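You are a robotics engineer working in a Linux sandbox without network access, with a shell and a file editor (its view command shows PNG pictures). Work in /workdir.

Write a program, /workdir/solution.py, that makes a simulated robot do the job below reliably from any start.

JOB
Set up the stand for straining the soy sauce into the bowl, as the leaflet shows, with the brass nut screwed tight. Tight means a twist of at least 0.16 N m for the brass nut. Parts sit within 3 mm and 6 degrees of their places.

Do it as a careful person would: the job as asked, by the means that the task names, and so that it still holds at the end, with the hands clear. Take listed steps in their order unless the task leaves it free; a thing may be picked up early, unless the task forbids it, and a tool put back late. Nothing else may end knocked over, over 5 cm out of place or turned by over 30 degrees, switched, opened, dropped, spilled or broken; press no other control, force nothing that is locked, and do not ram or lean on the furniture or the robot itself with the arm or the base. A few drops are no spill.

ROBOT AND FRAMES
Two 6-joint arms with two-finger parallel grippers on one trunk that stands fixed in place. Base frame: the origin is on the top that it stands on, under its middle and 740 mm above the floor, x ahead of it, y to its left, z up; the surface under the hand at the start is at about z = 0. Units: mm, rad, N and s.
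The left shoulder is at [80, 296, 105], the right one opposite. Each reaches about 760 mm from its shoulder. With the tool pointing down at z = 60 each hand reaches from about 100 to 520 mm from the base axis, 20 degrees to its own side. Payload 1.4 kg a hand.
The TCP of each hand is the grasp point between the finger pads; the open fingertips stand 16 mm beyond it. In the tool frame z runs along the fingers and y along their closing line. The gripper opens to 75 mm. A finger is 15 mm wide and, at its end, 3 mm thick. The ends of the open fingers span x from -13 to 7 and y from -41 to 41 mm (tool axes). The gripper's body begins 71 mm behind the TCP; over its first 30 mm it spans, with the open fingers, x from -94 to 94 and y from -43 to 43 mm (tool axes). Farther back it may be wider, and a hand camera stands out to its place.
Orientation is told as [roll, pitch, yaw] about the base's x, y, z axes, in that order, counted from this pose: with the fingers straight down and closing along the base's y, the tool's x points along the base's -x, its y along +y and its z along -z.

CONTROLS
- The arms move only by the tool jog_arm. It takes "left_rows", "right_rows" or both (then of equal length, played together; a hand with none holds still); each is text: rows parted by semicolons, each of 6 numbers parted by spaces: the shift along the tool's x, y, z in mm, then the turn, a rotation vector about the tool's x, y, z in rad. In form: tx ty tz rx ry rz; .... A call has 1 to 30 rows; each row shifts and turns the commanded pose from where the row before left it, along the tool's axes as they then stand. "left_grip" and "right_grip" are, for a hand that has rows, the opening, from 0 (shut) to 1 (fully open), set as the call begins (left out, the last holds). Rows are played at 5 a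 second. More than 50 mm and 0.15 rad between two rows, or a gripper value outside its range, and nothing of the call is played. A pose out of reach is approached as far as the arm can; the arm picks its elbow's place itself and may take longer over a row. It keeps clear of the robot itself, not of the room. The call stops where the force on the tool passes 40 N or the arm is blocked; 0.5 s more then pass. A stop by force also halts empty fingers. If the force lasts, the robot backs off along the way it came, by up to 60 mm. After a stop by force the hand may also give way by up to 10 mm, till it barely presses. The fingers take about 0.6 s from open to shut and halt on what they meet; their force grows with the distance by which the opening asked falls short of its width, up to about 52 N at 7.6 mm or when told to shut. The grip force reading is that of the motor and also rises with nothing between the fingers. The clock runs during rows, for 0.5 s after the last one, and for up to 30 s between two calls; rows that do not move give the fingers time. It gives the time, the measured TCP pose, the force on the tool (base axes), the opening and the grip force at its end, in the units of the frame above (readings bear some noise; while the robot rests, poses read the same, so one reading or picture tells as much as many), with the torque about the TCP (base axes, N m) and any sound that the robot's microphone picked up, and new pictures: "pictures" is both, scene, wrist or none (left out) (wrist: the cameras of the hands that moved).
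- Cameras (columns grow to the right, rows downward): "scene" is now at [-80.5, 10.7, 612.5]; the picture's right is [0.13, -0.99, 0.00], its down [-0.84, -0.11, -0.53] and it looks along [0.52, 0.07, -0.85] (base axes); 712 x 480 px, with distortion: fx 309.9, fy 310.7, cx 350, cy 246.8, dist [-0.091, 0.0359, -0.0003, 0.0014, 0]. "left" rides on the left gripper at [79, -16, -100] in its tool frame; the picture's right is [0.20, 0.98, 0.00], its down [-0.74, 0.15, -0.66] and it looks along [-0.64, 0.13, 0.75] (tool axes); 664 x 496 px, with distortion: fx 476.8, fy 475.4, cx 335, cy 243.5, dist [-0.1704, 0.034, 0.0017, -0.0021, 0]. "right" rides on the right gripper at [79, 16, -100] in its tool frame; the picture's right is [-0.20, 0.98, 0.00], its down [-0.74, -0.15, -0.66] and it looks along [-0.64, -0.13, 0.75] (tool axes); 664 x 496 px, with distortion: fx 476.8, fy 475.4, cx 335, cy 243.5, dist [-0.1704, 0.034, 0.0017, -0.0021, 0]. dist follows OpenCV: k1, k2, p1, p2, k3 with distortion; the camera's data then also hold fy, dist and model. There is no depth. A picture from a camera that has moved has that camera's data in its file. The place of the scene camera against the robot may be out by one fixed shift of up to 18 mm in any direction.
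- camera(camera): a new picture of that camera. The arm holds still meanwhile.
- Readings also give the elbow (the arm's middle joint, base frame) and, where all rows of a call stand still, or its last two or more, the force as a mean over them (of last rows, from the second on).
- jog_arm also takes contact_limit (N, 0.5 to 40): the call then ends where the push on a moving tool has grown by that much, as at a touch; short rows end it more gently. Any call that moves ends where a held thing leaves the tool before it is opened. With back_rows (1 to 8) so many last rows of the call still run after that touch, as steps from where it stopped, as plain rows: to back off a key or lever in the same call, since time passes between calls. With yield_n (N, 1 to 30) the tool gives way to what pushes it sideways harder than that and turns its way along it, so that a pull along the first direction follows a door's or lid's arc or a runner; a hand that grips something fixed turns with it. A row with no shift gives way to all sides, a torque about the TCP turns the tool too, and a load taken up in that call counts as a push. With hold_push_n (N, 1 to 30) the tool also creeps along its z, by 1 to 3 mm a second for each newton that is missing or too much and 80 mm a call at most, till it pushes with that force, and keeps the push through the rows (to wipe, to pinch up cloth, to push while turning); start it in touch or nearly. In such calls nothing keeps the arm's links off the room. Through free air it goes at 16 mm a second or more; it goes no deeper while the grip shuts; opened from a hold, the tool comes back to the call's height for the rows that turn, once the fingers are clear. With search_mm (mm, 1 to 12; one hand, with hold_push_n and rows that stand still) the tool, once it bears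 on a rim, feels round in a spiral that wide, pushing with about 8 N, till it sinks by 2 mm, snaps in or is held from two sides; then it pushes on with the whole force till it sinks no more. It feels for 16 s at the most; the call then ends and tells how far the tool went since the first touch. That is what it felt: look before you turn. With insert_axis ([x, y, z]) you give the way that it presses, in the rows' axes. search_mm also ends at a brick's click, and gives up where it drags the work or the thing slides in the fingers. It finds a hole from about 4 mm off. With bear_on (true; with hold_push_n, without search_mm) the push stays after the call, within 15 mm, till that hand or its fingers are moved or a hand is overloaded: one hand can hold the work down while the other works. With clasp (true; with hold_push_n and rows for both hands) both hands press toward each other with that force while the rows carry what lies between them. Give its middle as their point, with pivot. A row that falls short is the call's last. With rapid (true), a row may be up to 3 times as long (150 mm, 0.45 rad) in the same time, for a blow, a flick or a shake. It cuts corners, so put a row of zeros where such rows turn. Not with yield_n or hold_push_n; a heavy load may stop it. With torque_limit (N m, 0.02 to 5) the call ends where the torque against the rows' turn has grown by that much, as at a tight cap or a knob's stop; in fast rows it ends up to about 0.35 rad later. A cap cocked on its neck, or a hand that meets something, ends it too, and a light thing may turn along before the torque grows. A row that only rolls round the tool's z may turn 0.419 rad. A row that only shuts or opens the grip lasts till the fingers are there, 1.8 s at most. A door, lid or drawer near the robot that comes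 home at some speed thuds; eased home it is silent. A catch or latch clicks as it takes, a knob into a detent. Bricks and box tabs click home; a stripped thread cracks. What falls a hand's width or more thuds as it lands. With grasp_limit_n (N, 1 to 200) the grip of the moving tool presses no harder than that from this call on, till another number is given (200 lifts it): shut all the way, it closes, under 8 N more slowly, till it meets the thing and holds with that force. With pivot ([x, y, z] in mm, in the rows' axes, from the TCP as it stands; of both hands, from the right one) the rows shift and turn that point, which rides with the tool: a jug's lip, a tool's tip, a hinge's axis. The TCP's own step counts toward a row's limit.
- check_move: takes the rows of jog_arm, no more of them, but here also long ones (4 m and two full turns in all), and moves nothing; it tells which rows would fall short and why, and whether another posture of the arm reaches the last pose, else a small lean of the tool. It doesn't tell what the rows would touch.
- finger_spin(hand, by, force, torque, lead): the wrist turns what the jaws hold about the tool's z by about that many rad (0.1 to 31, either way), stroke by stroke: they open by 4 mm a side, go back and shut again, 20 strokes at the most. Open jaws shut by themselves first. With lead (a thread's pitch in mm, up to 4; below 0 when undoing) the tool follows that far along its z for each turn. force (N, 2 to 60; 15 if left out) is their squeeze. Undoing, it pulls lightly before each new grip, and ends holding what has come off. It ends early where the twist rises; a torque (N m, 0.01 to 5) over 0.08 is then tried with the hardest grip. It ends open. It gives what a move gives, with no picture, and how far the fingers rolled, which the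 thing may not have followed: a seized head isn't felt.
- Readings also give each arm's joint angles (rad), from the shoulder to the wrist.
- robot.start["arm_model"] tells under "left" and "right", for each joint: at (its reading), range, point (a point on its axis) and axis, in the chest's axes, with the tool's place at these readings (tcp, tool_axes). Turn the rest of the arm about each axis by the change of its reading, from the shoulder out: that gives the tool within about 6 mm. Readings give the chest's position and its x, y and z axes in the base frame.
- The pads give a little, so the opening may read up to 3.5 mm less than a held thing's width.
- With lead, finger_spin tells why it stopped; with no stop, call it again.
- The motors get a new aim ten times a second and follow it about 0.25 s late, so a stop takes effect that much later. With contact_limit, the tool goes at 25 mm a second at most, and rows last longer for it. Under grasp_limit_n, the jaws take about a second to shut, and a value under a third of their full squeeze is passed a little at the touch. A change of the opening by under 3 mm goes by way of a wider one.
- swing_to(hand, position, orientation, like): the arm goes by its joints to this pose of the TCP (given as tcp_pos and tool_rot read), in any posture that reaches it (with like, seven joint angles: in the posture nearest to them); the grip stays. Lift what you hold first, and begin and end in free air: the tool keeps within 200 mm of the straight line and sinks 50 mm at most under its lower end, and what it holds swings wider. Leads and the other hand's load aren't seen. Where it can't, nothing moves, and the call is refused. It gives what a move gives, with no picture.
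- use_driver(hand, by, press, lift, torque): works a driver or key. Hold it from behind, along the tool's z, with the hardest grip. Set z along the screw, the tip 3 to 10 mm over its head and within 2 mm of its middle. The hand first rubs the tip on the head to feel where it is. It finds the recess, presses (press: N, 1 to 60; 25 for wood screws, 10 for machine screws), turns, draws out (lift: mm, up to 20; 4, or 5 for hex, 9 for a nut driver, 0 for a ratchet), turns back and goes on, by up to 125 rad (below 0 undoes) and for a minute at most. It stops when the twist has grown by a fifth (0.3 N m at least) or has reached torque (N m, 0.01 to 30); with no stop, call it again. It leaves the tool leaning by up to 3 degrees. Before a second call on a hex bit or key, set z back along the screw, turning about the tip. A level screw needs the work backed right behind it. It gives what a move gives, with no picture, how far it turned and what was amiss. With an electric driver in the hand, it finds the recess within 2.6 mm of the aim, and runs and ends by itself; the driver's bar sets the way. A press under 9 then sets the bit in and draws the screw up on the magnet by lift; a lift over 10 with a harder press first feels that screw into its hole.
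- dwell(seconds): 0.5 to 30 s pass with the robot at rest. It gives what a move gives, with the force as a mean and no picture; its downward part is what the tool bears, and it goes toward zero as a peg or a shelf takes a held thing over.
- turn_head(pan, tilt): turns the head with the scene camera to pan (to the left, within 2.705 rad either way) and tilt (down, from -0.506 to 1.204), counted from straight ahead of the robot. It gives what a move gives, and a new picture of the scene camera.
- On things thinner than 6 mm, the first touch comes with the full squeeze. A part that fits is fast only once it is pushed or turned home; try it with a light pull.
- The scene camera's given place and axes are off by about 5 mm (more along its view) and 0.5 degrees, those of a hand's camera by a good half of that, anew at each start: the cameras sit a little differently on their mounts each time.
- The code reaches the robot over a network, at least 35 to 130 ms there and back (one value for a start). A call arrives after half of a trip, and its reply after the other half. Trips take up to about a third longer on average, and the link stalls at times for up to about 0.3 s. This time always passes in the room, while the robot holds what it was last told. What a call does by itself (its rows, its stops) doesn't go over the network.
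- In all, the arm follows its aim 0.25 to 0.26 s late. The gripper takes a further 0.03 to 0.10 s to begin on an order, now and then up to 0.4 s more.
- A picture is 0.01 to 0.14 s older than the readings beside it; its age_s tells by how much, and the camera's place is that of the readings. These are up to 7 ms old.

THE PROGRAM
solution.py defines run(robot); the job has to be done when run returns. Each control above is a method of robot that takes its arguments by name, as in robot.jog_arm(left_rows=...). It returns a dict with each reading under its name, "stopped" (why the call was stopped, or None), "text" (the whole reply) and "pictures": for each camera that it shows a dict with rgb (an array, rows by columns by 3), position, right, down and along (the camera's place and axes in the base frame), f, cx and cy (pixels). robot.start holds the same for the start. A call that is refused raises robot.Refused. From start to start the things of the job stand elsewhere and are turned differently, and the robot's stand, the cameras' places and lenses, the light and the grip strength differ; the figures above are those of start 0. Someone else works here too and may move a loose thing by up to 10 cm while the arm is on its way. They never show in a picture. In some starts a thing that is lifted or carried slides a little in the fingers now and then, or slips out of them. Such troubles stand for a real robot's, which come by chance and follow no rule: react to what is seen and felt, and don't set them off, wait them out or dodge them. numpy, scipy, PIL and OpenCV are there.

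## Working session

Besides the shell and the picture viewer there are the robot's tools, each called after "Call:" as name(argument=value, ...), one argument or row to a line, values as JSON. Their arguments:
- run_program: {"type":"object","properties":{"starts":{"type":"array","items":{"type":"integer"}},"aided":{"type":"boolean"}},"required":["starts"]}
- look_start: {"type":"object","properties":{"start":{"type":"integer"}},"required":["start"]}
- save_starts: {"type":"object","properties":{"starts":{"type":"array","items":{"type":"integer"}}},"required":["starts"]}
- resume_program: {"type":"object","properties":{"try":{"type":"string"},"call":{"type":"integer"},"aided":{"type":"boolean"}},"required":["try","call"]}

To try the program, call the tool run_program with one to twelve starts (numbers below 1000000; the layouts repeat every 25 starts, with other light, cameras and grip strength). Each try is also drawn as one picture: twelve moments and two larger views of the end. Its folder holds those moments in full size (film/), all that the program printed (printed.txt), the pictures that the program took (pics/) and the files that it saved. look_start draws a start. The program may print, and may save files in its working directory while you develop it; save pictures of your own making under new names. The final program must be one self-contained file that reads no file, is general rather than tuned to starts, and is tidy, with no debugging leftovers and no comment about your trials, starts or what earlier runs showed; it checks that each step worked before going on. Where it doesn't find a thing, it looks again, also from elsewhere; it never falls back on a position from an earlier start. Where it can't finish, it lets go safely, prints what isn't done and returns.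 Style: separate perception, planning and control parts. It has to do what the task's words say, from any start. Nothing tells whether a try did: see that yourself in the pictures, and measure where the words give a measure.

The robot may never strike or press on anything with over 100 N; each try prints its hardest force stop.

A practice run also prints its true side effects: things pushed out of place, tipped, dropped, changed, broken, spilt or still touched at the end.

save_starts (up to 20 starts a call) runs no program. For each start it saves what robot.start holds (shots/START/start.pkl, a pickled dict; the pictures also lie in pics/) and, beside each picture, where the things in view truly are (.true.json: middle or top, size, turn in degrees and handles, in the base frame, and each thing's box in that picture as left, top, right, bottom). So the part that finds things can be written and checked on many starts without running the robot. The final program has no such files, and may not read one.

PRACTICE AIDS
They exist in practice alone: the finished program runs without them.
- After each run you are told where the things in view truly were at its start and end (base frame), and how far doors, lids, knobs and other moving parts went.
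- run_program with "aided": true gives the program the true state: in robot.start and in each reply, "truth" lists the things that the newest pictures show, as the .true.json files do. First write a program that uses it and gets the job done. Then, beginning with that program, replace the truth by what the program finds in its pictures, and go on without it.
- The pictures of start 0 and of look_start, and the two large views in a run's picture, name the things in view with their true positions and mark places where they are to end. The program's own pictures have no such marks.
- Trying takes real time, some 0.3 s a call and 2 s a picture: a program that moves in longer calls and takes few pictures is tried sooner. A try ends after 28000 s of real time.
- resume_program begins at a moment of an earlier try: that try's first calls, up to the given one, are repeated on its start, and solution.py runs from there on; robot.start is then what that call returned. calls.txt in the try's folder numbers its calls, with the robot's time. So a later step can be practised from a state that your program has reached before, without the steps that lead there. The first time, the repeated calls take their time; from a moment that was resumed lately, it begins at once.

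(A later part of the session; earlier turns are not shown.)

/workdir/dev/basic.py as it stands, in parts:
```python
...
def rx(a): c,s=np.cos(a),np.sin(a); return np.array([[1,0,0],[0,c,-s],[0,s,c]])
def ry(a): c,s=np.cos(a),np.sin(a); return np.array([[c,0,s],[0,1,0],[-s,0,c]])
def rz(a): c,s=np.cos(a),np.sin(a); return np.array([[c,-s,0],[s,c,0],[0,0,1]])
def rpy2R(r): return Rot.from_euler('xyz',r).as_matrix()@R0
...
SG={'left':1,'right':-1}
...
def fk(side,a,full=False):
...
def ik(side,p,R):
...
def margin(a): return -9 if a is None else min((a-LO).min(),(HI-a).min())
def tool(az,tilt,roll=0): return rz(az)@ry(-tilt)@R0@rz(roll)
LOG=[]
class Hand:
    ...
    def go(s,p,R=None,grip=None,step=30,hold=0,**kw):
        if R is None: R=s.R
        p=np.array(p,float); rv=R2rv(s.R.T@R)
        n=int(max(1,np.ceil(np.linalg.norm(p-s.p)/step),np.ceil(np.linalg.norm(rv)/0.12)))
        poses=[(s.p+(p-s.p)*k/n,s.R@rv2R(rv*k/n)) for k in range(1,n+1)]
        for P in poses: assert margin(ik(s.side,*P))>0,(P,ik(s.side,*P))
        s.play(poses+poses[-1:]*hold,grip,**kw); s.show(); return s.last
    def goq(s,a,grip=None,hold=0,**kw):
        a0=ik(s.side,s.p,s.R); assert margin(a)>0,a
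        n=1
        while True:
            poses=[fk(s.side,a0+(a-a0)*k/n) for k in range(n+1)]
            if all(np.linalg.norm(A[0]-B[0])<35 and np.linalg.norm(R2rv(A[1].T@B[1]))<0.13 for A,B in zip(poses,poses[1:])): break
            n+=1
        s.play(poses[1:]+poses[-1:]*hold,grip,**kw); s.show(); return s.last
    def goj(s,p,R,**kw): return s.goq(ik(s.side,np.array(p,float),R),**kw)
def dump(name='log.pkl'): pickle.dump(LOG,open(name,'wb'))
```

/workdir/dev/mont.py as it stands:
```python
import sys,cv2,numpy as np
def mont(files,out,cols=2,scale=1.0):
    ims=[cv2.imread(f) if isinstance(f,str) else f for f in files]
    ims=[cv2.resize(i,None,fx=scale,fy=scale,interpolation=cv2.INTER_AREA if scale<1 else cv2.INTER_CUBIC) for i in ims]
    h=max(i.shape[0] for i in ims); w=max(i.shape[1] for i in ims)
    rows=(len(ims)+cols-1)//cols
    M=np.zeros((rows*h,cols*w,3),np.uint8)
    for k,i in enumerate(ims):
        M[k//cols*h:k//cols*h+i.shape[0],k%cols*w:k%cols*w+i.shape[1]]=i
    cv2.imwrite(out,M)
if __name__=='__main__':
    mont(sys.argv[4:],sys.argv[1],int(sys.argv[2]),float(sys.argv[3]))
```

Call:
run_program(
  starts=[0],
)

```text
start 0: the program crashed; ended at 9 s after 6 calls; force stops 0; side effects: none; picture: runs/005_start0/film.png
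truly, at the start (base frame, mm): catch bowl middle [133.0, -111.0, 21.0], turned -105.0 degrees; square post middle [450.0, 235.0, 113.0], turned -90.0 degrees; ring arm middle [359.0, 466.0, 29.0], turned 22.0 degrees; steel funnel middle [465.0, -66.0, 47.0], turned 143.0 degrees; gauze disc middle [451.0, -296.0, 24.0], turned 18.0 degrees; red spacer middle [496.0, 170.0, 10.0], turned -70.0 degrees; ring arm middle [363.0, 315.0, 30.0], turned -90.0 degrees; strainer cup middle [280.0, -116.0, 30.0], turned 90.0 degrees; seed basket middle [240.0, -355.0, 17.0], turned -18.0 degrees; brass nut middle [240.0, 325.0, 17.0], turned 39.0 degrees; teal t-shirt middle [437.0, -435.0, 41.0]; blue board middle [365.0, -180.0, 16.0], turned -90.0 degrees; green board middle [365.0, 320.0, 17.0], turned -90.0 degrees; washing tub middle [445.0, -440.0, 35.0], turned 0.0 degrees; slate base middle [360.0, 70.0, 30.0], turned -90.0 degrees; blue straining cloth middle [591.0, 332.0, 15.0]
truly, at the end (base frame, mm): catch bowl middle [133.0, -111.0, 21.0], turned -105.0 degrees; square post middle [450.0, 235.0, 113.0], turned -90.0 degrees; ring arm middle [359.0, 466.0, 29.0], turned 22.0 degrees; steel funnel middle [465.0, -66.0, 47.0], turned 143.0 degrees; gauze disc middle [451.0, -296.0, 24.0], turned 18.0 degrees; red spacer middle [496.0, 170.0, 10.0], turned -70.0 degrees; ring arm middle [362.0, 315.0, 30.0], turned -90.0 degrees; strainer cup middle [280.0, -116.0, 30.0], turned 90.0 degrees; seed basket middle [240.0, -355.0, 17.0], turned -18.0 degrees; brass nut middle [240.0, 325.0, 17.0], turned 39.0 degrees; straining stand leaflet middle [620.0, -120.0, 133.0], turned -90.0 degrees; green board middle [365.0, 320.0, 17.0], turned -90.0 degrees;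 blue board middle [365.0, -180.0, 16.0], turned -90.0 degrees; slate base middle [360.0, 70.0, 30.0], turned -90.0 degrees; teal t-shirt middle [437.0, -435.0, 41.0]; washing tub middle [445.0, -440.0, 35.0], turned 0.0 degrees
left cmd [300. 221. 148.] err [3.3 2.5 1.1] dq [ 10.  18. -22.  12.   0.  19.] F [3.9, 0.4, 1.8] None t 1.2
left cmd [250. 400. 250.] err [-2.5 -2.5  1.5] dq [-13.   8. -19.  26.  20. -31.] F [0.6, -1.1, 4.2] None t 3.1
right cmd [ 380. -295.  230.] err [-3.   0.3  0.4] dq [ -6.  11. -20.  30.  13.  -2.] F [2.2, -0.2, 5.3] None t 4.5
right cmd [ 500. -270.  270.] err [-8.7 -5.  -2.1] dq [ -8. -17.  19.  23.  -9.  15.] F [-6.6, -1.0, -5.3] None t 6.1
right cmd [ 500. -195.  270.] err [-4.1 -0.7  1.4] dq [ -3. -13.  12.   4.  16. -14.] F [-7.3, -3.1, -6.4] None t 7.5
right cmd [ 500. -120.  270.] err [-0.8  0.1  3.4] dq [ -4. -17.  19. -17.  16. -13.] F [-8.0, -4.4, -6.5] None t 8.8
Traceback (most recent call last):
  File "solution.py", line 84, in run
    h.goj([x,y,z],tool(0.15,0.75 if z>200 else 0.6),pictures='wrist',hold=1)
    ~~~~~^^^^^^^^^^^^^^^^^^^^^^^^^^^^^^^^^^^^^^^^^^^^^^^^^^^^^^^^^^^^^^^^^^^
  File "solution.py", line 76, in goj
    def goj(s,p,R,**kw): return s.goq(ik(s.side,np.array(p,float),R),**kw)
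                                ~~~~~^^^^^^^^^^^^^^^^^^^^^^^^^^^^^^^^^^^^^
  File "solution.py", line 69, in goq
    a0=ik(s.side,s.p,s.R); assert margin(a)>0,a
                                  ^^^^^^^^^^^
AssertionError: None
```

```bash
cd /workdir; cat dev/basic.py > solution.py; cat >> solution.py <<'E'
def run(robot):
    h=Hand(robot,'right'); l=Hand(robot,'left')
    l.go([300,221,148]); l.goj([250,400,250],tool(0.3,0.6))
    h.goj([380,-295,230],tool(0,0.5))
    for z,x,ys in ((290,490,(-270,-195,-120,-45,30)),(200,470,(30,-45,-120,-195,-270))):
        for y in ys:
            for t in np.arange(0.6,1.3,0.05):
                if margin(ik('right',[x,y,z],tool(0.3,t)))>0.03: break
            h.goj([x,y,z],tool(0.3,t),pictures='wrist',hold=1)
    dump()
E
cat > dev/leaf.py <<'E'
import sys,glob; sys.path.insert(0,'dev')
from basic import *
L=pickle.load(open(sys.argv[1],'rb'))
ims=[]
for e in L:
    p=e['rep'].get('pictures',{}).get('right')
    if p is None: continue
    K=np.array([[p['f'],0,p['cx']],[0,p['fy'],p['cy']],[0,0,1]])
    im=cv2.undistort(p['rgb'][...,::-1].copy(),K,p['dist'])
    ims.append(im[::-1,::-1])
from mont import mont
mont(ims[:4],'view/a.png',2,1.3); mont(ims[4:],'view/b.png',3,1)
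E
```

```text
(no output)
```

Call:
run_program(
  starts=[0],
)

```text
start 0: the program ran to its end; ended at 19 s after 13 calls; force stops 0; side effects: none; picture: runs/006_start0/film.png
truly, at the start (base frame, mm): catch bowl middle [133.0, -111.0, 21.0], turned -105.0 degrees; square post middle [450.0, 235.0, 113.0], turned -90.0 degrees; ring arm middle [359.0, 466.0, 29.0], turned 22.0 degrees; steel funnel middle [465.0, -66.0, 47.0], turned 143.0 degrees; gauze disc middle [451.0, -296.0, 24.0], turned 18.0 degrees; red spacer middle [496.0, 170.0, 10.0], turned -70.0 degrees; ring arm middle [363.0, 315.0, 30.0], turned -90.0 degrees; strainer cup middle [280.0, -116.0, 30.0], turned 90.0 degrees; seed basket middle [240.0, -355.0, 17.0], turned -18.0 degrees; brass nut middle [240.0, 325.0, 17.0], turned 39.0 degrees; teal t-shirt middle [437.0, -435.0, 41.0]; blue board middle [365.0, -180.0, 16.0], turned -90.0 degrees; green board middle [365.0, 320.0, 17.0], turned -90.0 degrees; washing tub middle [445.0, -440.0, 35.0], turned 0.0 degrees; slate base middle [360.0, 70.0, 30.0], turned -90.0 degrees; blue straining cloth middle [591.0, 332.0, 15.0]
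truly, at the end (base frame, mm): catch bowl middle [133.0, -111.0, 21.0], turned -105.0 degrees; square post middle [450.0, 235.0, 113.0], turned -90.0 degrees; ring arm middle [359.0, 466.0, 29.0], turned 22.0 degrees; steel funnel middle [465.0, -66.0, 47.0], turned 143.0 degrees; gauze disc middle [451.0, -296.0, 24.0], turned 18.0 degrees; red spacer middle [496.0, 170.0, 10.0], turned -70.0 degrees; ring arm middle [362.0, 315.0, 30.0], turned -90.0 degrees; strainer cup middle [280.0, -116.0, 30.0], turned 90.0 degrees; seed basket middle [240.0, -355.0, 17.0], turned -18.0 degrees; brass nut middle [240.0, 325.0, 17.0], turned 39.0 degrees; teal t-shirt middle [437.0, -435.0, 41.0]; straining stand leaflet middle [620.0, -120.0, 133.0], turned -90.0 degrees; blue board middle [365.0, -180.0, 16.0], turned -90.0 degrees; washing tub middle [445.0, -440.0, 35.0], turned 0.0 degrees; green board middle [365.0, 320.0, 17.0], turned -90.0 degrees; slate base middle [360.0, 70.0, 30.0], turned -90.0 degrees
left cmd [300. 221. 148.] err [3.3 2.5 1.1] dq [ 10.  18. -22.  12.   0.  19.] F [3.9, 0.4, 1.8] None t 1.2
left cmd [250. 400. 250.] err [-2.3 -2.3  2.1] dq [-15.   8. -19.  26.  24. -33.] F [0.8, -0.9, 5.1] None t 3.1
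right cmd [ 380. -295.  230.] err [-3.   0.3  0.5] dq [ -6.  11. -20.  30.  13.  -2.] F [2.5, -0.6, 4.9] None t 4.5
right cmd [ 490. -270.  290.] err [ 0.7 -4.2  4.4] dq [ -6. -14.   7. -16. -16.  19.] F [-6.9, -0.4, -7.6] None t 6.3
right cmd [ 490. -195.  290.] err [0.4 0.1 6.2] dq [  0.   2. -23.   3.   4.  -8.] F [1.2, -0.1, 2.5] None t 8.1
right cmd [ 490. -120.  290.] err [-3.  -1.1  0.2] dq [ -2.  -4.   2.  12.  12. -13.] F [1.8, 1.0, 2.1] None t 9.6
right cmd [490. -45. 290.] err [-5.5 -2.7  2.2] dq [ -2. -20.  18.  11.  13. -14.] F [-1.6, -1.6, -1.5] None t 10.9
right cmd [490.  30. 290.] err [-5.1 -3.5  4. ] dq [ -1.  -2. -27.  35.  16. -15.] F [-1.5, -2.4, -0.6] None t 12.3
right cmd [470.  30. 200.] err [0.3 1.6 8. ] dq [  7.  -0. -27.   3. -14. -13.] F [-1.9, -1.9, -1.1] None t 13.8
right cmd [470. -45. 200.] err [-0.7 -0.1 -7.3] dq [  4.  25. -18.  23. -14.  15.] F [6.4, 4.8, 3.8] None t 15.2
right cmd [ 470. -120.  200.] err [-0.6  0.3 -7.2] dq [  5.  23. -11.  19. -14.  16.] F [7.0, 3.7, 3.6] None t 16.6
right cmd [ 470. -195.  200.] err [ 1.3  0.  -5.9] dq [  3.  27. -20.  20. -14.  16.] F [6.6, 2.3, 3.8] None t 17.9
right cmd [ 470. -270.  200.] err [ 3.1  0.1 -5.1] dq [  5.  23. -13.   5. -17.  17.] F [5.5, 0.4, 3.4] None t 19.3
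```

```bash
cd /workdir; ls runs/006_start0; python3 dev/leaf.py runs/006_start0/log.pkl
```

```text
calls.txt
film
film.png
log.pkl
pics
printed.txt
solution.py
```

View /workdir/view/a.png

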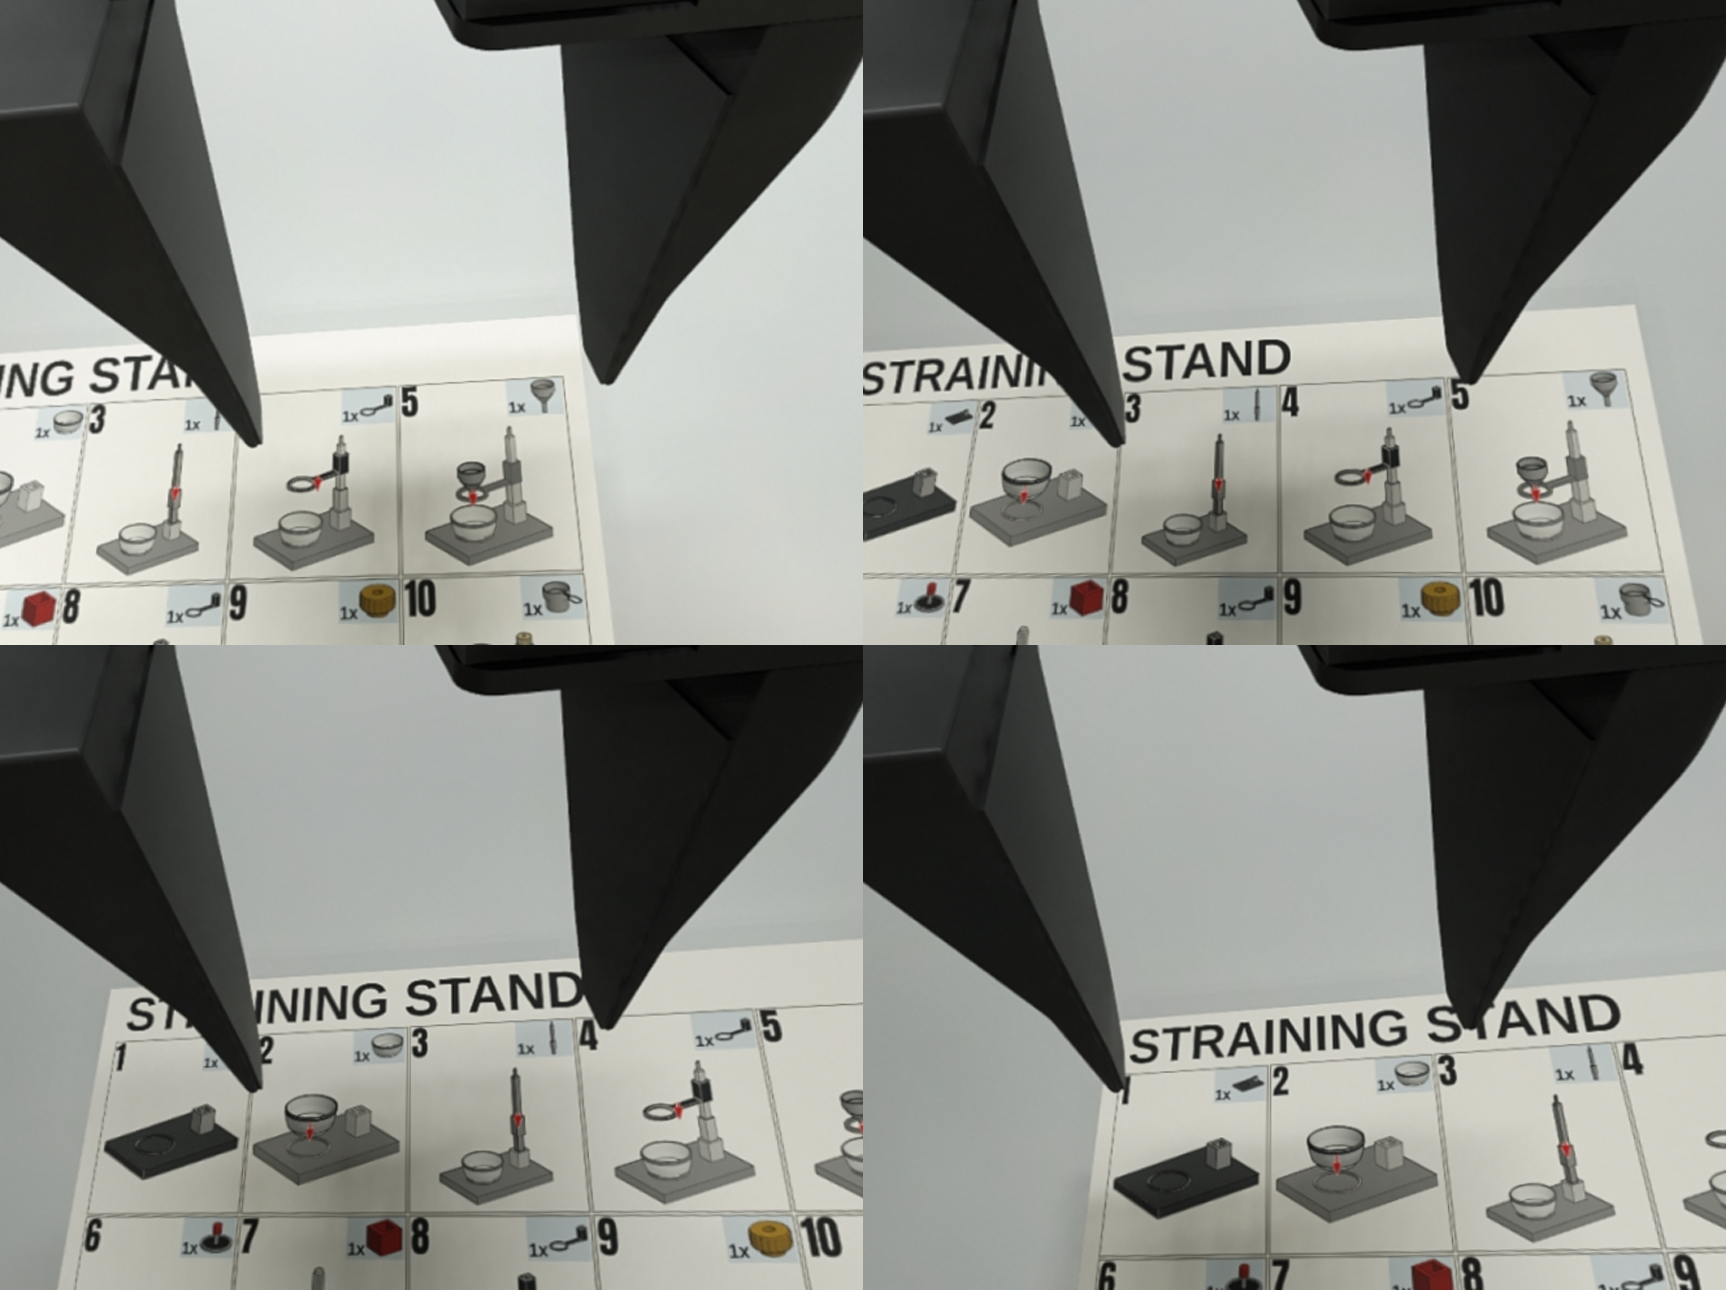

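View /workdir/view/b.png

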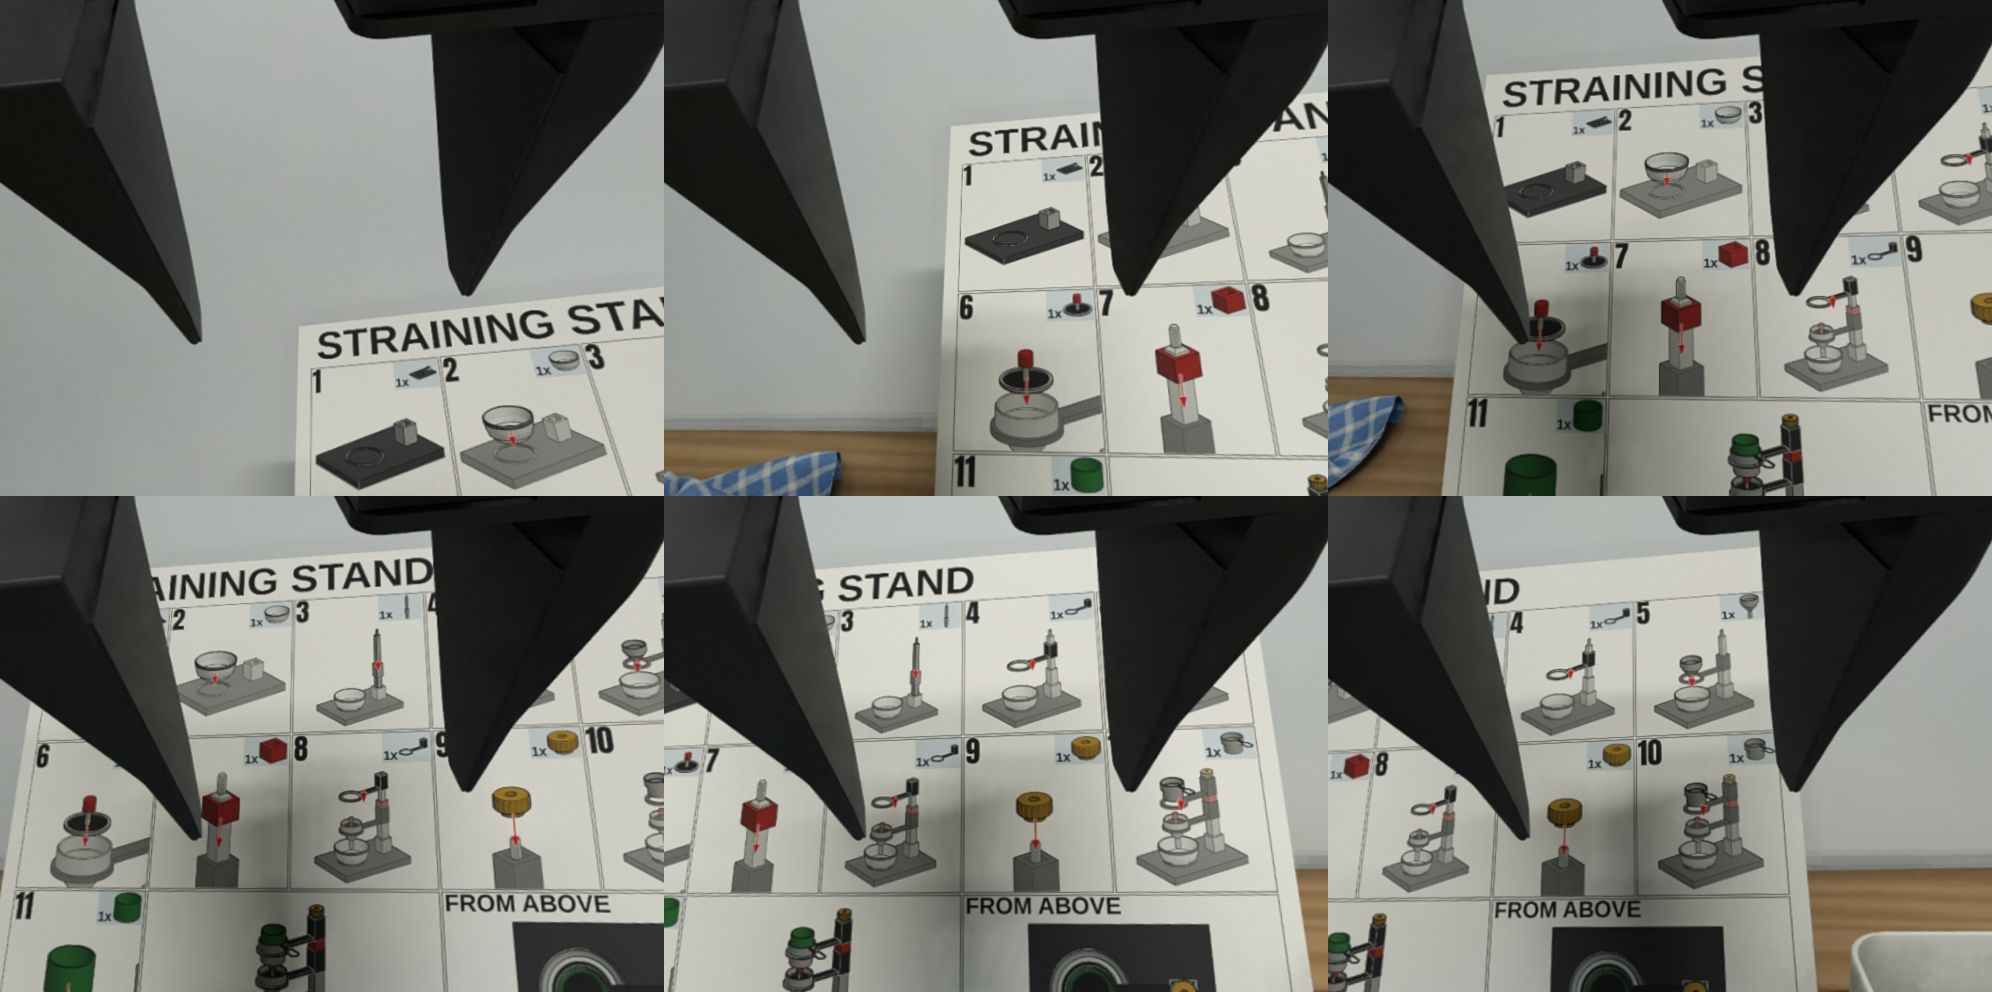

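```bash
cd /workdir; cat >> dev/basic.py <<'E'
def camtool(start,side):
    p=start['pictures'][side]; R=rpy2R(start[side+'_tool_rot'])
    C=np.array([p['right'],p['down'],p['along']]).T
    U,_,Vt=np.linalg.svd(R.T@C)
    return R.T@(p['position']-np.array(start[side+'_tcp_pos'])),U@Vt
def lookat(ct,target,dist,az,el,roll,off=(0,-0.22)):
    d=np.array([np.cos(el)*np.cos(az),np.cos(el)*np.sin(az),-np.sin(el)])
    r=np.array([-np.sin(az),np.cos(az),0]); C=np.array([r,np.cross(d,r),d]).T@rz(roll)@rx(off[1])@ry(-off[0])
    pc=np.asarray(target)-dist*d; R=C@ct[1].T
    return pc-R@ct[0],R
HP=np.array([[0,41,16],[0,-41,16],[0,0,16],[0,60,-40],[0,-60,-40],[100,40,-90],[100,-40,-90],[-94,45,-80],[-94,-45,-80],[0,70,-80],[0,-70,-80],[110,0,-120],[-44,0,-160]])
E
cat dev/basic.py > solution.py; cat >> solution.py <<'E'
def clear(side,a):
    p,R,P,_=fk(side,a,True); X=np.vstack([HP@R.T+p,P[3],P[4]])
    if X[:,2].min()<62: return False
    for c,r,h in (((450,235),75,260),((465,-66),65,115),((445,-440),180,160)):
        if ((np.hypot(X[:,0]-c[0],X[:,1]-c[1])<r)&(X[:,2]<h)).any(): return False
    if (X[:,0]>530+0.3*X[:,2]).any(): return False
    if (np.hypot(X[:,0]+20,X[:,1])<140).any(): return False
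    if (np.hypot(X[:,0]-60,X[:,1]-300*SG[side])<130).any(): return False
    if (np.hypot(X[:,0]-60,X[:,1]+300*SG[side])<200).any(): return False
    return True
def pathok(side,a,b): return all(clear(side,a+(b-a)*t) for t in np.linspace(0.03,1,25))
def run(robot):
    rng=np.random.default_rng(0)
    H={s:Hand(robot,s) for s in SG}; ct={s:camtool(robot.start,s) for s in SG}
    park={s:np.array([SG[s]*1.1,-0.5,1.5,1.0,0,0]) for s in SG}
    H['left'].go([300,221,148]); H['left'].goj([250,400,250],tool(0.3,0.6)); H['left'].goq(park['left'])
    H['right'].goj([380,-295,230],tool(0,0.5));H['right'].goq(park['right'])
    for pan,tilt in ((0,1.0),(0.5,1.0),(-0.5,1.0),(0,1.2),(0,0.8)):
        LOG.append(dict(side='head',rep=robot.turn_head(pan=pan,tilt=tilt)))
    T={'left':[(435,70,50),(335,70,20),(450,235,190),(450,235,60),(496,170,10),(405,315,30),(325,315,12),(240,325,17)],
       'right':[(435,70,50),(465,-66,55),(451,-296,20),(280,-125,30),(240,-355,17),(133,-111,21)]}
    for s in SG:
        h=H[s]
        for tg in T[s]:
            got=[]
            for k in range(6000):
                az,el=rng.uniform(-3,3),rng.uniform(0.15,1.45)
                d=np.array([np.cos(el)*np.cos(az),np.cos(el)*np.sin(az),np.sin(el)])
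                if any(d@g>0.87 for g in got): continue
                a=ik(s,*lookat(ct[s],tg,rng.uniform(140,170+k*0.03),az,el,rng.uniform(-3,3)))
                if margin(a)<0.05 or not clear(s,a): continue
                a0=ik(s,h.p,h.R)
                if not pathok(s,a0,a):
                    via=np.array([(a0[0]+a[0])/2,-0.1,1.2,0.9,0,(a0[5]+a[5])/2])
                    if not(pathok(s,a0,via) and pathok(s,via,a)): continue
                    h.goq(via)
                h.goq(a,pictures='wrist',hold=2); LOG[-1]['target']=tg; got.append(d)
                if len(got)==5: break
        a0=ik(s,h.p,h.R); h.goq(np.array([a0[0],-0.1,1.2,0.9,0,0])); h.goq(park[s])
    H['right'].goj([280,-60,150],tool(0,0))
    for az,el in ((-1.57,0.1),(-1.9,0.3),(-1.2,0.3)):
        for roll in (0,0.3,-0.3,0.6,-0.6,1,-1):
            a=ik('left',*lookat(ct['left'],[300,-60,220],300,az,el,roll))
            if margin(a)>0.03: H['left'].goq(a,pictures='both',hold=2); LOG[-1]['target']='hand';break
    dump()
E
```

```text
(no output)
```

Call:
run_program(
  starts=[0],
)

```text
start 0: the program ran to its end; ended at 61 s after 18 calls; force stops 0; side effects: none; picture: runs/007_start0/film.png
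truly, at the start (base frame, mm): catch bowl middle [133.0, -111.0, 21.0], turned -105.0 degrees; square post middle [450.0, 235.0, 113.0], turned -90.0 degrees; ring arm middle [359.0, 466.0, 29.0], turned 22.0 degrees; steel funnel middle [465.0, -66.0, 47.0], turned 143.0 degrees; gauze disc middle [451.0, -296.0, 24.0], turned 18.0 degrees; red spacer middle [496.0, 170.0, 10.0], turned -70.0 degrees; ring arm middle [363.0, 315.0, 30.0], turned -90.0 degrees; strainer cup middle [280.0, -116.0, 30.0], turned 90.0 degrees; seed basket middle [240.0, -355.0, 17.0], turned -18.0 degrees; brass nut middle [240.0, 325.0, 17.0], turned 39.0 degrees; teal t-shirt middle [437.0, -435.0, 41.0]; blue board middle [365.0, -180.0, 16.0], turned -90.0 degrees; green board middle [365.0, 320.0, 17.0], turned -90.0 degrees; washing tub middle [445.0, -440.0, 35.0], turned 0.0 degrees; slate base middle [360.0, 70.0, 30.0], turned -90.0 degrees; blue straining cloth middle [591.0, 332.0, 15.0]
truly, at the end (base frame, mm): catch bowl middle [133.0, -111.0, 21.0], turned -105.0 degrees; square post middle [450.0, 235.0, 113.0], turned -90.0 degrees; ring arm middle [359.0, 466.0, 29.0], turned 22.0 degrees; steel funnel middle [465.0, -66.0, 47.0], turned 143.0 degrees; gauze disc middle [451.0, -296.0, 24.0], turned 18.0 degrees; red spacer middle [496.0, 170.0, 10.0], turned -70.0 degrees; ring arm middle [362.0, 315.0, 30.0], turned -90.0 degrees; strainer cup middle [280.0, -116.0, 30.0], turned 90.0 degrees; seed basket middle [240.0, -355.0, 17.0], turned -18.0 degrees; brass nut middle [240.0, 325.0, 17.0], turned 39.0 degrees; blue board middle [365.0, -180.0, 16.0], turned -90.0 degrees; slate base middle [360.0, 70.0, 30.0], turned -90.0 degrees; straining stand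 leaflet middle [620.0, -120.0, 133.0], turned -90.0 degrees; green board middle [365.0, 320.0, 17.0], turned -90.0 degrees; teal t-shirt middle [437.0, -435.0, 41.0]; washing tub middle [445.0, -440.0, 35.0], turned 0.0 degrees
left cmd [300. 221. 148.] err [4.8 2.6 1.1] dq [ 10.  18. -24.   7.   0.  20.] F [3.9, 0.4, 1.7] None t 1.2
left cmd [250. 400. 250.] err [-2.7 -2.7  1.6] dq [-17.   3. -14.  22.  27. -36.] F [0.7, -0.9, 5.0] None t 3.2
left cmd [181.3 538.3 379.5] err [  2.7  -3.3 -14.8] dq [-11.  10.  17.  31. -11.  19.] F [1.3, -1.3, -3.5] None t 5.3
right cmd [ 380. -295.  230.] err [-4.3  0.   0.4] dq [ -6.   8. -17.  32.  12.  -2.] F [2.0, -1.0, 4.7] None t 6.7
right cmd [ 181.3 -538.3  379.5] err [-0.5  4.5 -0. ] dq [ 13.   3. -16.  28. -14.  14.] F [0.3, 0.7, 4.2] None t 9.7
left cmd [234.6 643.1 392.3] err [ -3.9  -5.1 -11.2] dq [  5. -10.  25.  27.  -5.   9.] F [-2.6, -1.2, -5.7] None t 29.5
left cmd [181.3 538.3 379.5] err [ 3.6  4.  10.7] dq [-16.  10. -20. -26.  19.  -7.] F [2.2, -0.7, 2.8] None t 30.9
right cmd [ 234.6 -643.1  392.3] err [ -3.8   5.5 -11.3] dq [ -7. -17.  36.  18.   5.   5.] F [-2.0, 2.0, -5.6] None t 44.4
right cmd [ 181.3 -538.3  379.5] err [ 2.5 -2.7 10.4] dq [  6.   3. -15. -26.  -5.  12.] F [1.3, 0.7, 2.9] None t 45.8
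right cmd [280. -60. 150.] err [-0.6  0.2  0.3] dq [  0. -15.  18. -18.   7. -15.] F [-4.3, -5.1, -4.1] None t 50.3
left cmd [299.4 110.6 260. ] err [4.1 2.6 6.3] dq [  5. -15.  -7. -22.  17. -21.] F [-0.1, 0.2, 1.4] None t 55.9
left cmd [339.4  96.2 289.1] err [-0.5  1.1 -0.2] dq [  5. -11.  15. -16.  -9. -14.] F [-4.7, 0.5, -4.5] None t 58.1
left cmd [241.9  88.3 293.1] err [-0.2  0.5  0.3] dq [  1.  14. -20.  22.  -4.  12.] F [3.8, -0.1, 5.5] None t 60.9
```

```bash
cd /workdir; ls runs/007_start0/pics/*.png; python3 - <<'E'
import sys,glob; sys.path.insert(0,'dev')
from mont import *
f=sorted(glob.glob('runs/007_start0/pics/*.png'))[3:]
L=[cv2.imread(x)[::-1,::-1] for x in f if 'left' in x]; S=[x for x in f if 'scene' in x]
mont(L+[S[0],S[1],S[-1]],'view/a.png',3,0.95)
E
sed -i 's/if (np.hypot(X\[:,0\]-60,X\[:,1\]-300\*SG\[side\])<130).any()/if ((np.hypot(X[:,0]-60,X[:,1]-300*SG[side])<130)\&(X[:,2]<200)).any()/' solution.py; grep -n "<130" solution.py
```

```text
runs/007_start0/pics/000_left.png
runs/007_start0/pics/000_right.png
runs/007_start0/pics/000_scene.png
runs/007_start0/pics/007_scene.png
runs/007_start0/pics/008_scene.png
runs/007_start0/pics/009_scene.png
runs/007_start0/pics/010_scene.png
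runs/007_start0/pics/011_scene.png
runs/007_start0/pics/020_left.png
runs/007_start0/pics/020_scene.png
runs/007_start0/pics/021_left.png
runs/007_start0/pics/021_scene.png
runs/007_start0/pics/022_left.png
runs/007_start0/pics/022_scene.png
96:    if ((np.hypot(X[:,0]-60,X[:,1]-300*SG[side])<130)&(X[:,2]<200)).any(): return False
```

View /workdir/view/a.png

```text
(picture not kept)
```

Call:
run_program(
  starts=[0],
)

```text
start 0: the program ran to its end; ended at 373 s after 103 calls; force stops 0; side effects: none; picture: runs/008_start0/film.png
truly, at the start (base frame, mm): catch bowl middle [133.0, -111.0, 21.0], turned -105.0 degrees; square post middle [450.0, 235.0, 113.0], turned -90.0 degrees; ring arm middle [359.0, 466.0, 29.0], turned 22.0 degrees; steel funnel middle [465.0, -66.0, 47.0], turned 143.0 degrees; gauze disc middle [451.0, -296.0, 24.0], turned 18.0 degrees; red spacer middle [496.0, 170.0, 10.0], turned -70.0 degrees; ring arm middle [363.0, 315.0, 30.0], turned -90.0 degrees; strainer cup middle [280.0, -116.0, 30.0], turned 90.0 degrees; seed basket middle [240.0, -355.0, 17.0], turned -18.0 degrees; brass nut middle [240.0, 325.0, 17.0], turned 39.0 degrees; teal t-shirt middle [437.0, -435.0, 41.0]; blue board middle [365.0, -180.0, 16.0], turned -90.0 degrees; green board middle [365.0, 320.0, 17.0], turned -90.0 degrees; washing tub middle [445.0, -440.0, 35.0], turned 0.0 degrees; slate base middle [360.0, 70.0, 30.0], turned -90.0 degrees; blue straining cloth middle [591.0, 332.0, 15.0]
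truly, at the end (base frame, mm): catch bowl middle [133.0, -111.0, 21.0], turned -105.0 degrees; square post middle [450.0, 235.0, 113.0], turned -90.0 degrees; ring arm middle [359.0, 466.0, 29.0], turned 22.0 degrees; steel funnel middle [465.0, -66.0, 47.0], turned 143.0 degrees; gauze disc middle [451.0, -296.0, 24.0], turned 18.0 degrees; red spacer middle [496.0, 170.0, 10.0], turned -70.0 degrees; ring arm middle [362.0, 315.0, 30.0], turned -90.0 degrees; strainer cup middle [280.0, -116.0, 30.0], turned 90.0 degrees; seed basket middle [240.0, -355.0, 17.0], turned -18.0 degrees; brass nut middle [240.0, 325.0, 17.0], turned 39.0 degrees; blue board middle [365.0, -180.0, 16.0], turned -90.0 degrees; slate base middle [360.0, 70.0, 30.0], turned -90.0 degrees; straining stand leaflet middle [620.0, -120.0, 133.0], turned -90.0 degrees; green board middle [365.0, 320.0, 17.0], turned -90.0 degrees; teal t-shirt middle [437.0, -435.0, 41.0]; washing tub middle [445.0, -440.0, 35.0], turned 0.0 degrees
.4
right cmd [ 255.6 -104.7   86.2] err [-0.1  4.8  2.6] dq [ -1. -15. -12. -13.  15.  14.] F [0.1, -0.6, 1.4] None t 292.1
right cmd [321.2 -15.7 394.2] err [ -0.9  -0.3 -16.4] dq [ 13.   9.  20.  25. -21. -32.] F [-0.7, 0.1, -2.8] None t 297.4
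right cmd [ 303.1 -126.3   97.4] err [2.9 1.6 5.6] dq [ 10. -24.  -5. -14. -16.  -9.] F [-0.2, 1.0, 1.7] None t 302.6
right cmd [ 266.1 -100.2   94.8] err [-2.9 -0.6  0.7] dq [ -2. -20.  21.  -9.  12.  17.] F [-3.9, -4.0, -1.7] None t 305.6
right cmd [ 263.5 -130.1   82.1] err [-1.1  0.9 -0.7] dq [ 11.  14. -12.  14. -13.  19.] F [2.5, 3.0, 1.9] None t 307.9
right cmd [389.7 -98.7 394.6] err [-0.6  2.4 -7.6] dq [ 10.   6.  10.   8. -12.  17.] F [-0.6, 1.3, -1.2] None t 311.7
right cmd [ 252.3 -320.5  101.8] err [1.4 5.1 0.5] dq [  7. -20.  -6. -13.  17.  12.] F [-0.7, 1.4, 1.1] None t 315.9
right cmd [ 416.4 -154.4  392.3] err [ -0.5  -1.  -15.2] dq [  8.  13.  13.  30. -14. -29.] F [-1.0, 1.5, -2.2] None t 320.4
right cmd [ 237.5 -284.8   96.2] err [4.4 4.3 2.6] dq [  4. -19.  -6. -18.  15. -21.] F [-0.4, 1.0, 1.8] None t 324.4
right cmd [397.7 -83.1 423.1] err [  3.2  -4.5 -18.5] dq [ -7.   7.  23.  25. -17. -16.] F [0.8, -0.6, -2.3] None t 329.2
right cmd [ 166.1 -100.    95.5] err [6.  0.3 2.3] dq [ -7. -17.  -9. -16. -12. -14.] F [2.3, 0.3, 0.9] None t 333.2
right cmd [326.4 -10.  408.1] err [ -0.6  -0.5 -14.6] dq [-6.  1. 29. 16. 12. 19.] F [1.0, -1.6, -2.6] None t 337.0
right cmd [ 148.  -116.8  107. ] err [4.3 2.3 2.2] dq [ -2. -17.  -8. -12. -11.  14.] F [0.8, 0.0, 1.1] None t 340.8
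right cmd [325.8 -16.1 399.2] err [ -3.   -0.4 -18. ] dq [-1. -1. 37. 18.  9. 31.] F [0.0, -0.5, -2.3] None t 344.4
right cmd [ 176.1 -130.    99.6] err [5.3 2.  3.6] dq [ -4. -15.  -7. -15. -13.  16.] F [0.6, -1.2, 1.8] None t 348.0
right cmd [289.3   9.2 392.3] err [ -0.3  -2.  -17.4] dq [ -8.   4.  29.  23.  21. -40.] F [0.9, -1.0, -2.3] None t 352.4
right cmd [ 181.3 -538.3  379.5] err [ 3.3 -3.4  7.3] dq [  7.  10. -16. -19.  -2.  -9.] F [1.6, -0.5, 4.0] None t 357.6
right cmd [280. -60. 150.] err [-0.4 -2.1  1.7] dq [ -7. -25.  27. -22.  11. -24.] F [-5.5, -3.4, -3.8] None t 362.0
left cmd [299.4 110.6 260. ] err [5.1 3.5 7.3] dq [ 10. -13. -14. -15.  13. -11.] F [0.7, 1.0, 2.0] None t 367.6
left cmd [339.4  96.2 289.1] err [-1.5  0.5 -0.2] dq [  5. -13.  21. -16. -14. -13.] F [-3.8, 1.0, -5.9] None t 369.8
left cmd [241.9  88.3 293.1] err [-0.5  1.2 -0.3] dq [  8.  10. -14.  22. -14.  15.] F [2.3, 0.1, 4.2] None t 372.6
```

```bash
cd /workdir; python3 - <<'E'
import sys,glob; sys.path.insert(0,'dev')
from basic import *
from mont import *
L=pickle.load(open('runs/008_start0/log.pkl','rb'))
V=[e for e in L if isinstance(e.get('target'),tuple)]
ims=[]
for i,e in enumerate(V):
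    im=e['rep']['pictures'][e['side']]['rgb'][::-1,::-1,::-1].copy()[140:,90:570].copy()
    cv2.putText(im,f"{i} {e['side'][0]}",(5,20),0,0.7,(0,255,255),2); ims.append(im)
print(len(V),[e['target'] for e in V])
mont(ims[:16],'view/a.png',4,1);mont(ims[16:32],'view/b.png',4,1);mont(ims[32:],'view/c.png',4,1)
E
```

```text
54 [(435, 70, 50), (435, 70, 50), (435, 70, 50), (435, 70, 50), (335, 70, 20), (335, 70, 20), (335, 70, 20), (335, 70, 20), (335, 70, 20), (450, 235, 190), (450, 235, 190), (450, 235, 190), (450, 235, 190), (450, 235, 190), (450, 235, 60), (450, 235, 60), (450, 235, 60), (496, 170, 10), (405, 315, 30), (405, 315, 30), (405, 315, 30), (325, 315, 12), (325, 315, 12), (325, 315, 12), (325, 315, 12), (325, 315, 12), (240, 325, 17), (240, 325, 17), (240, 325, 17), (240, 325, 17), (435, 70, 50), (435, 70, 50), (435, 70, 50), (435, 70, 50), (435, 70, 50), (465, -66, 55), (465, -66, 55), (465, -66, 55), (465, -66, 55), (465, -66, 55), (451, -296, 20), (451, -296, 20), (451, -296, 20), (451, -296, 20), (280, -125, 30), (280, -125, 30), (280, -125, 30), (280, -125, 30), (280, -125, 30), (240, -355, 17), (240, -355, 17), (133, -111, 21), (133, -111, 21), (133, -111, 21)]
```

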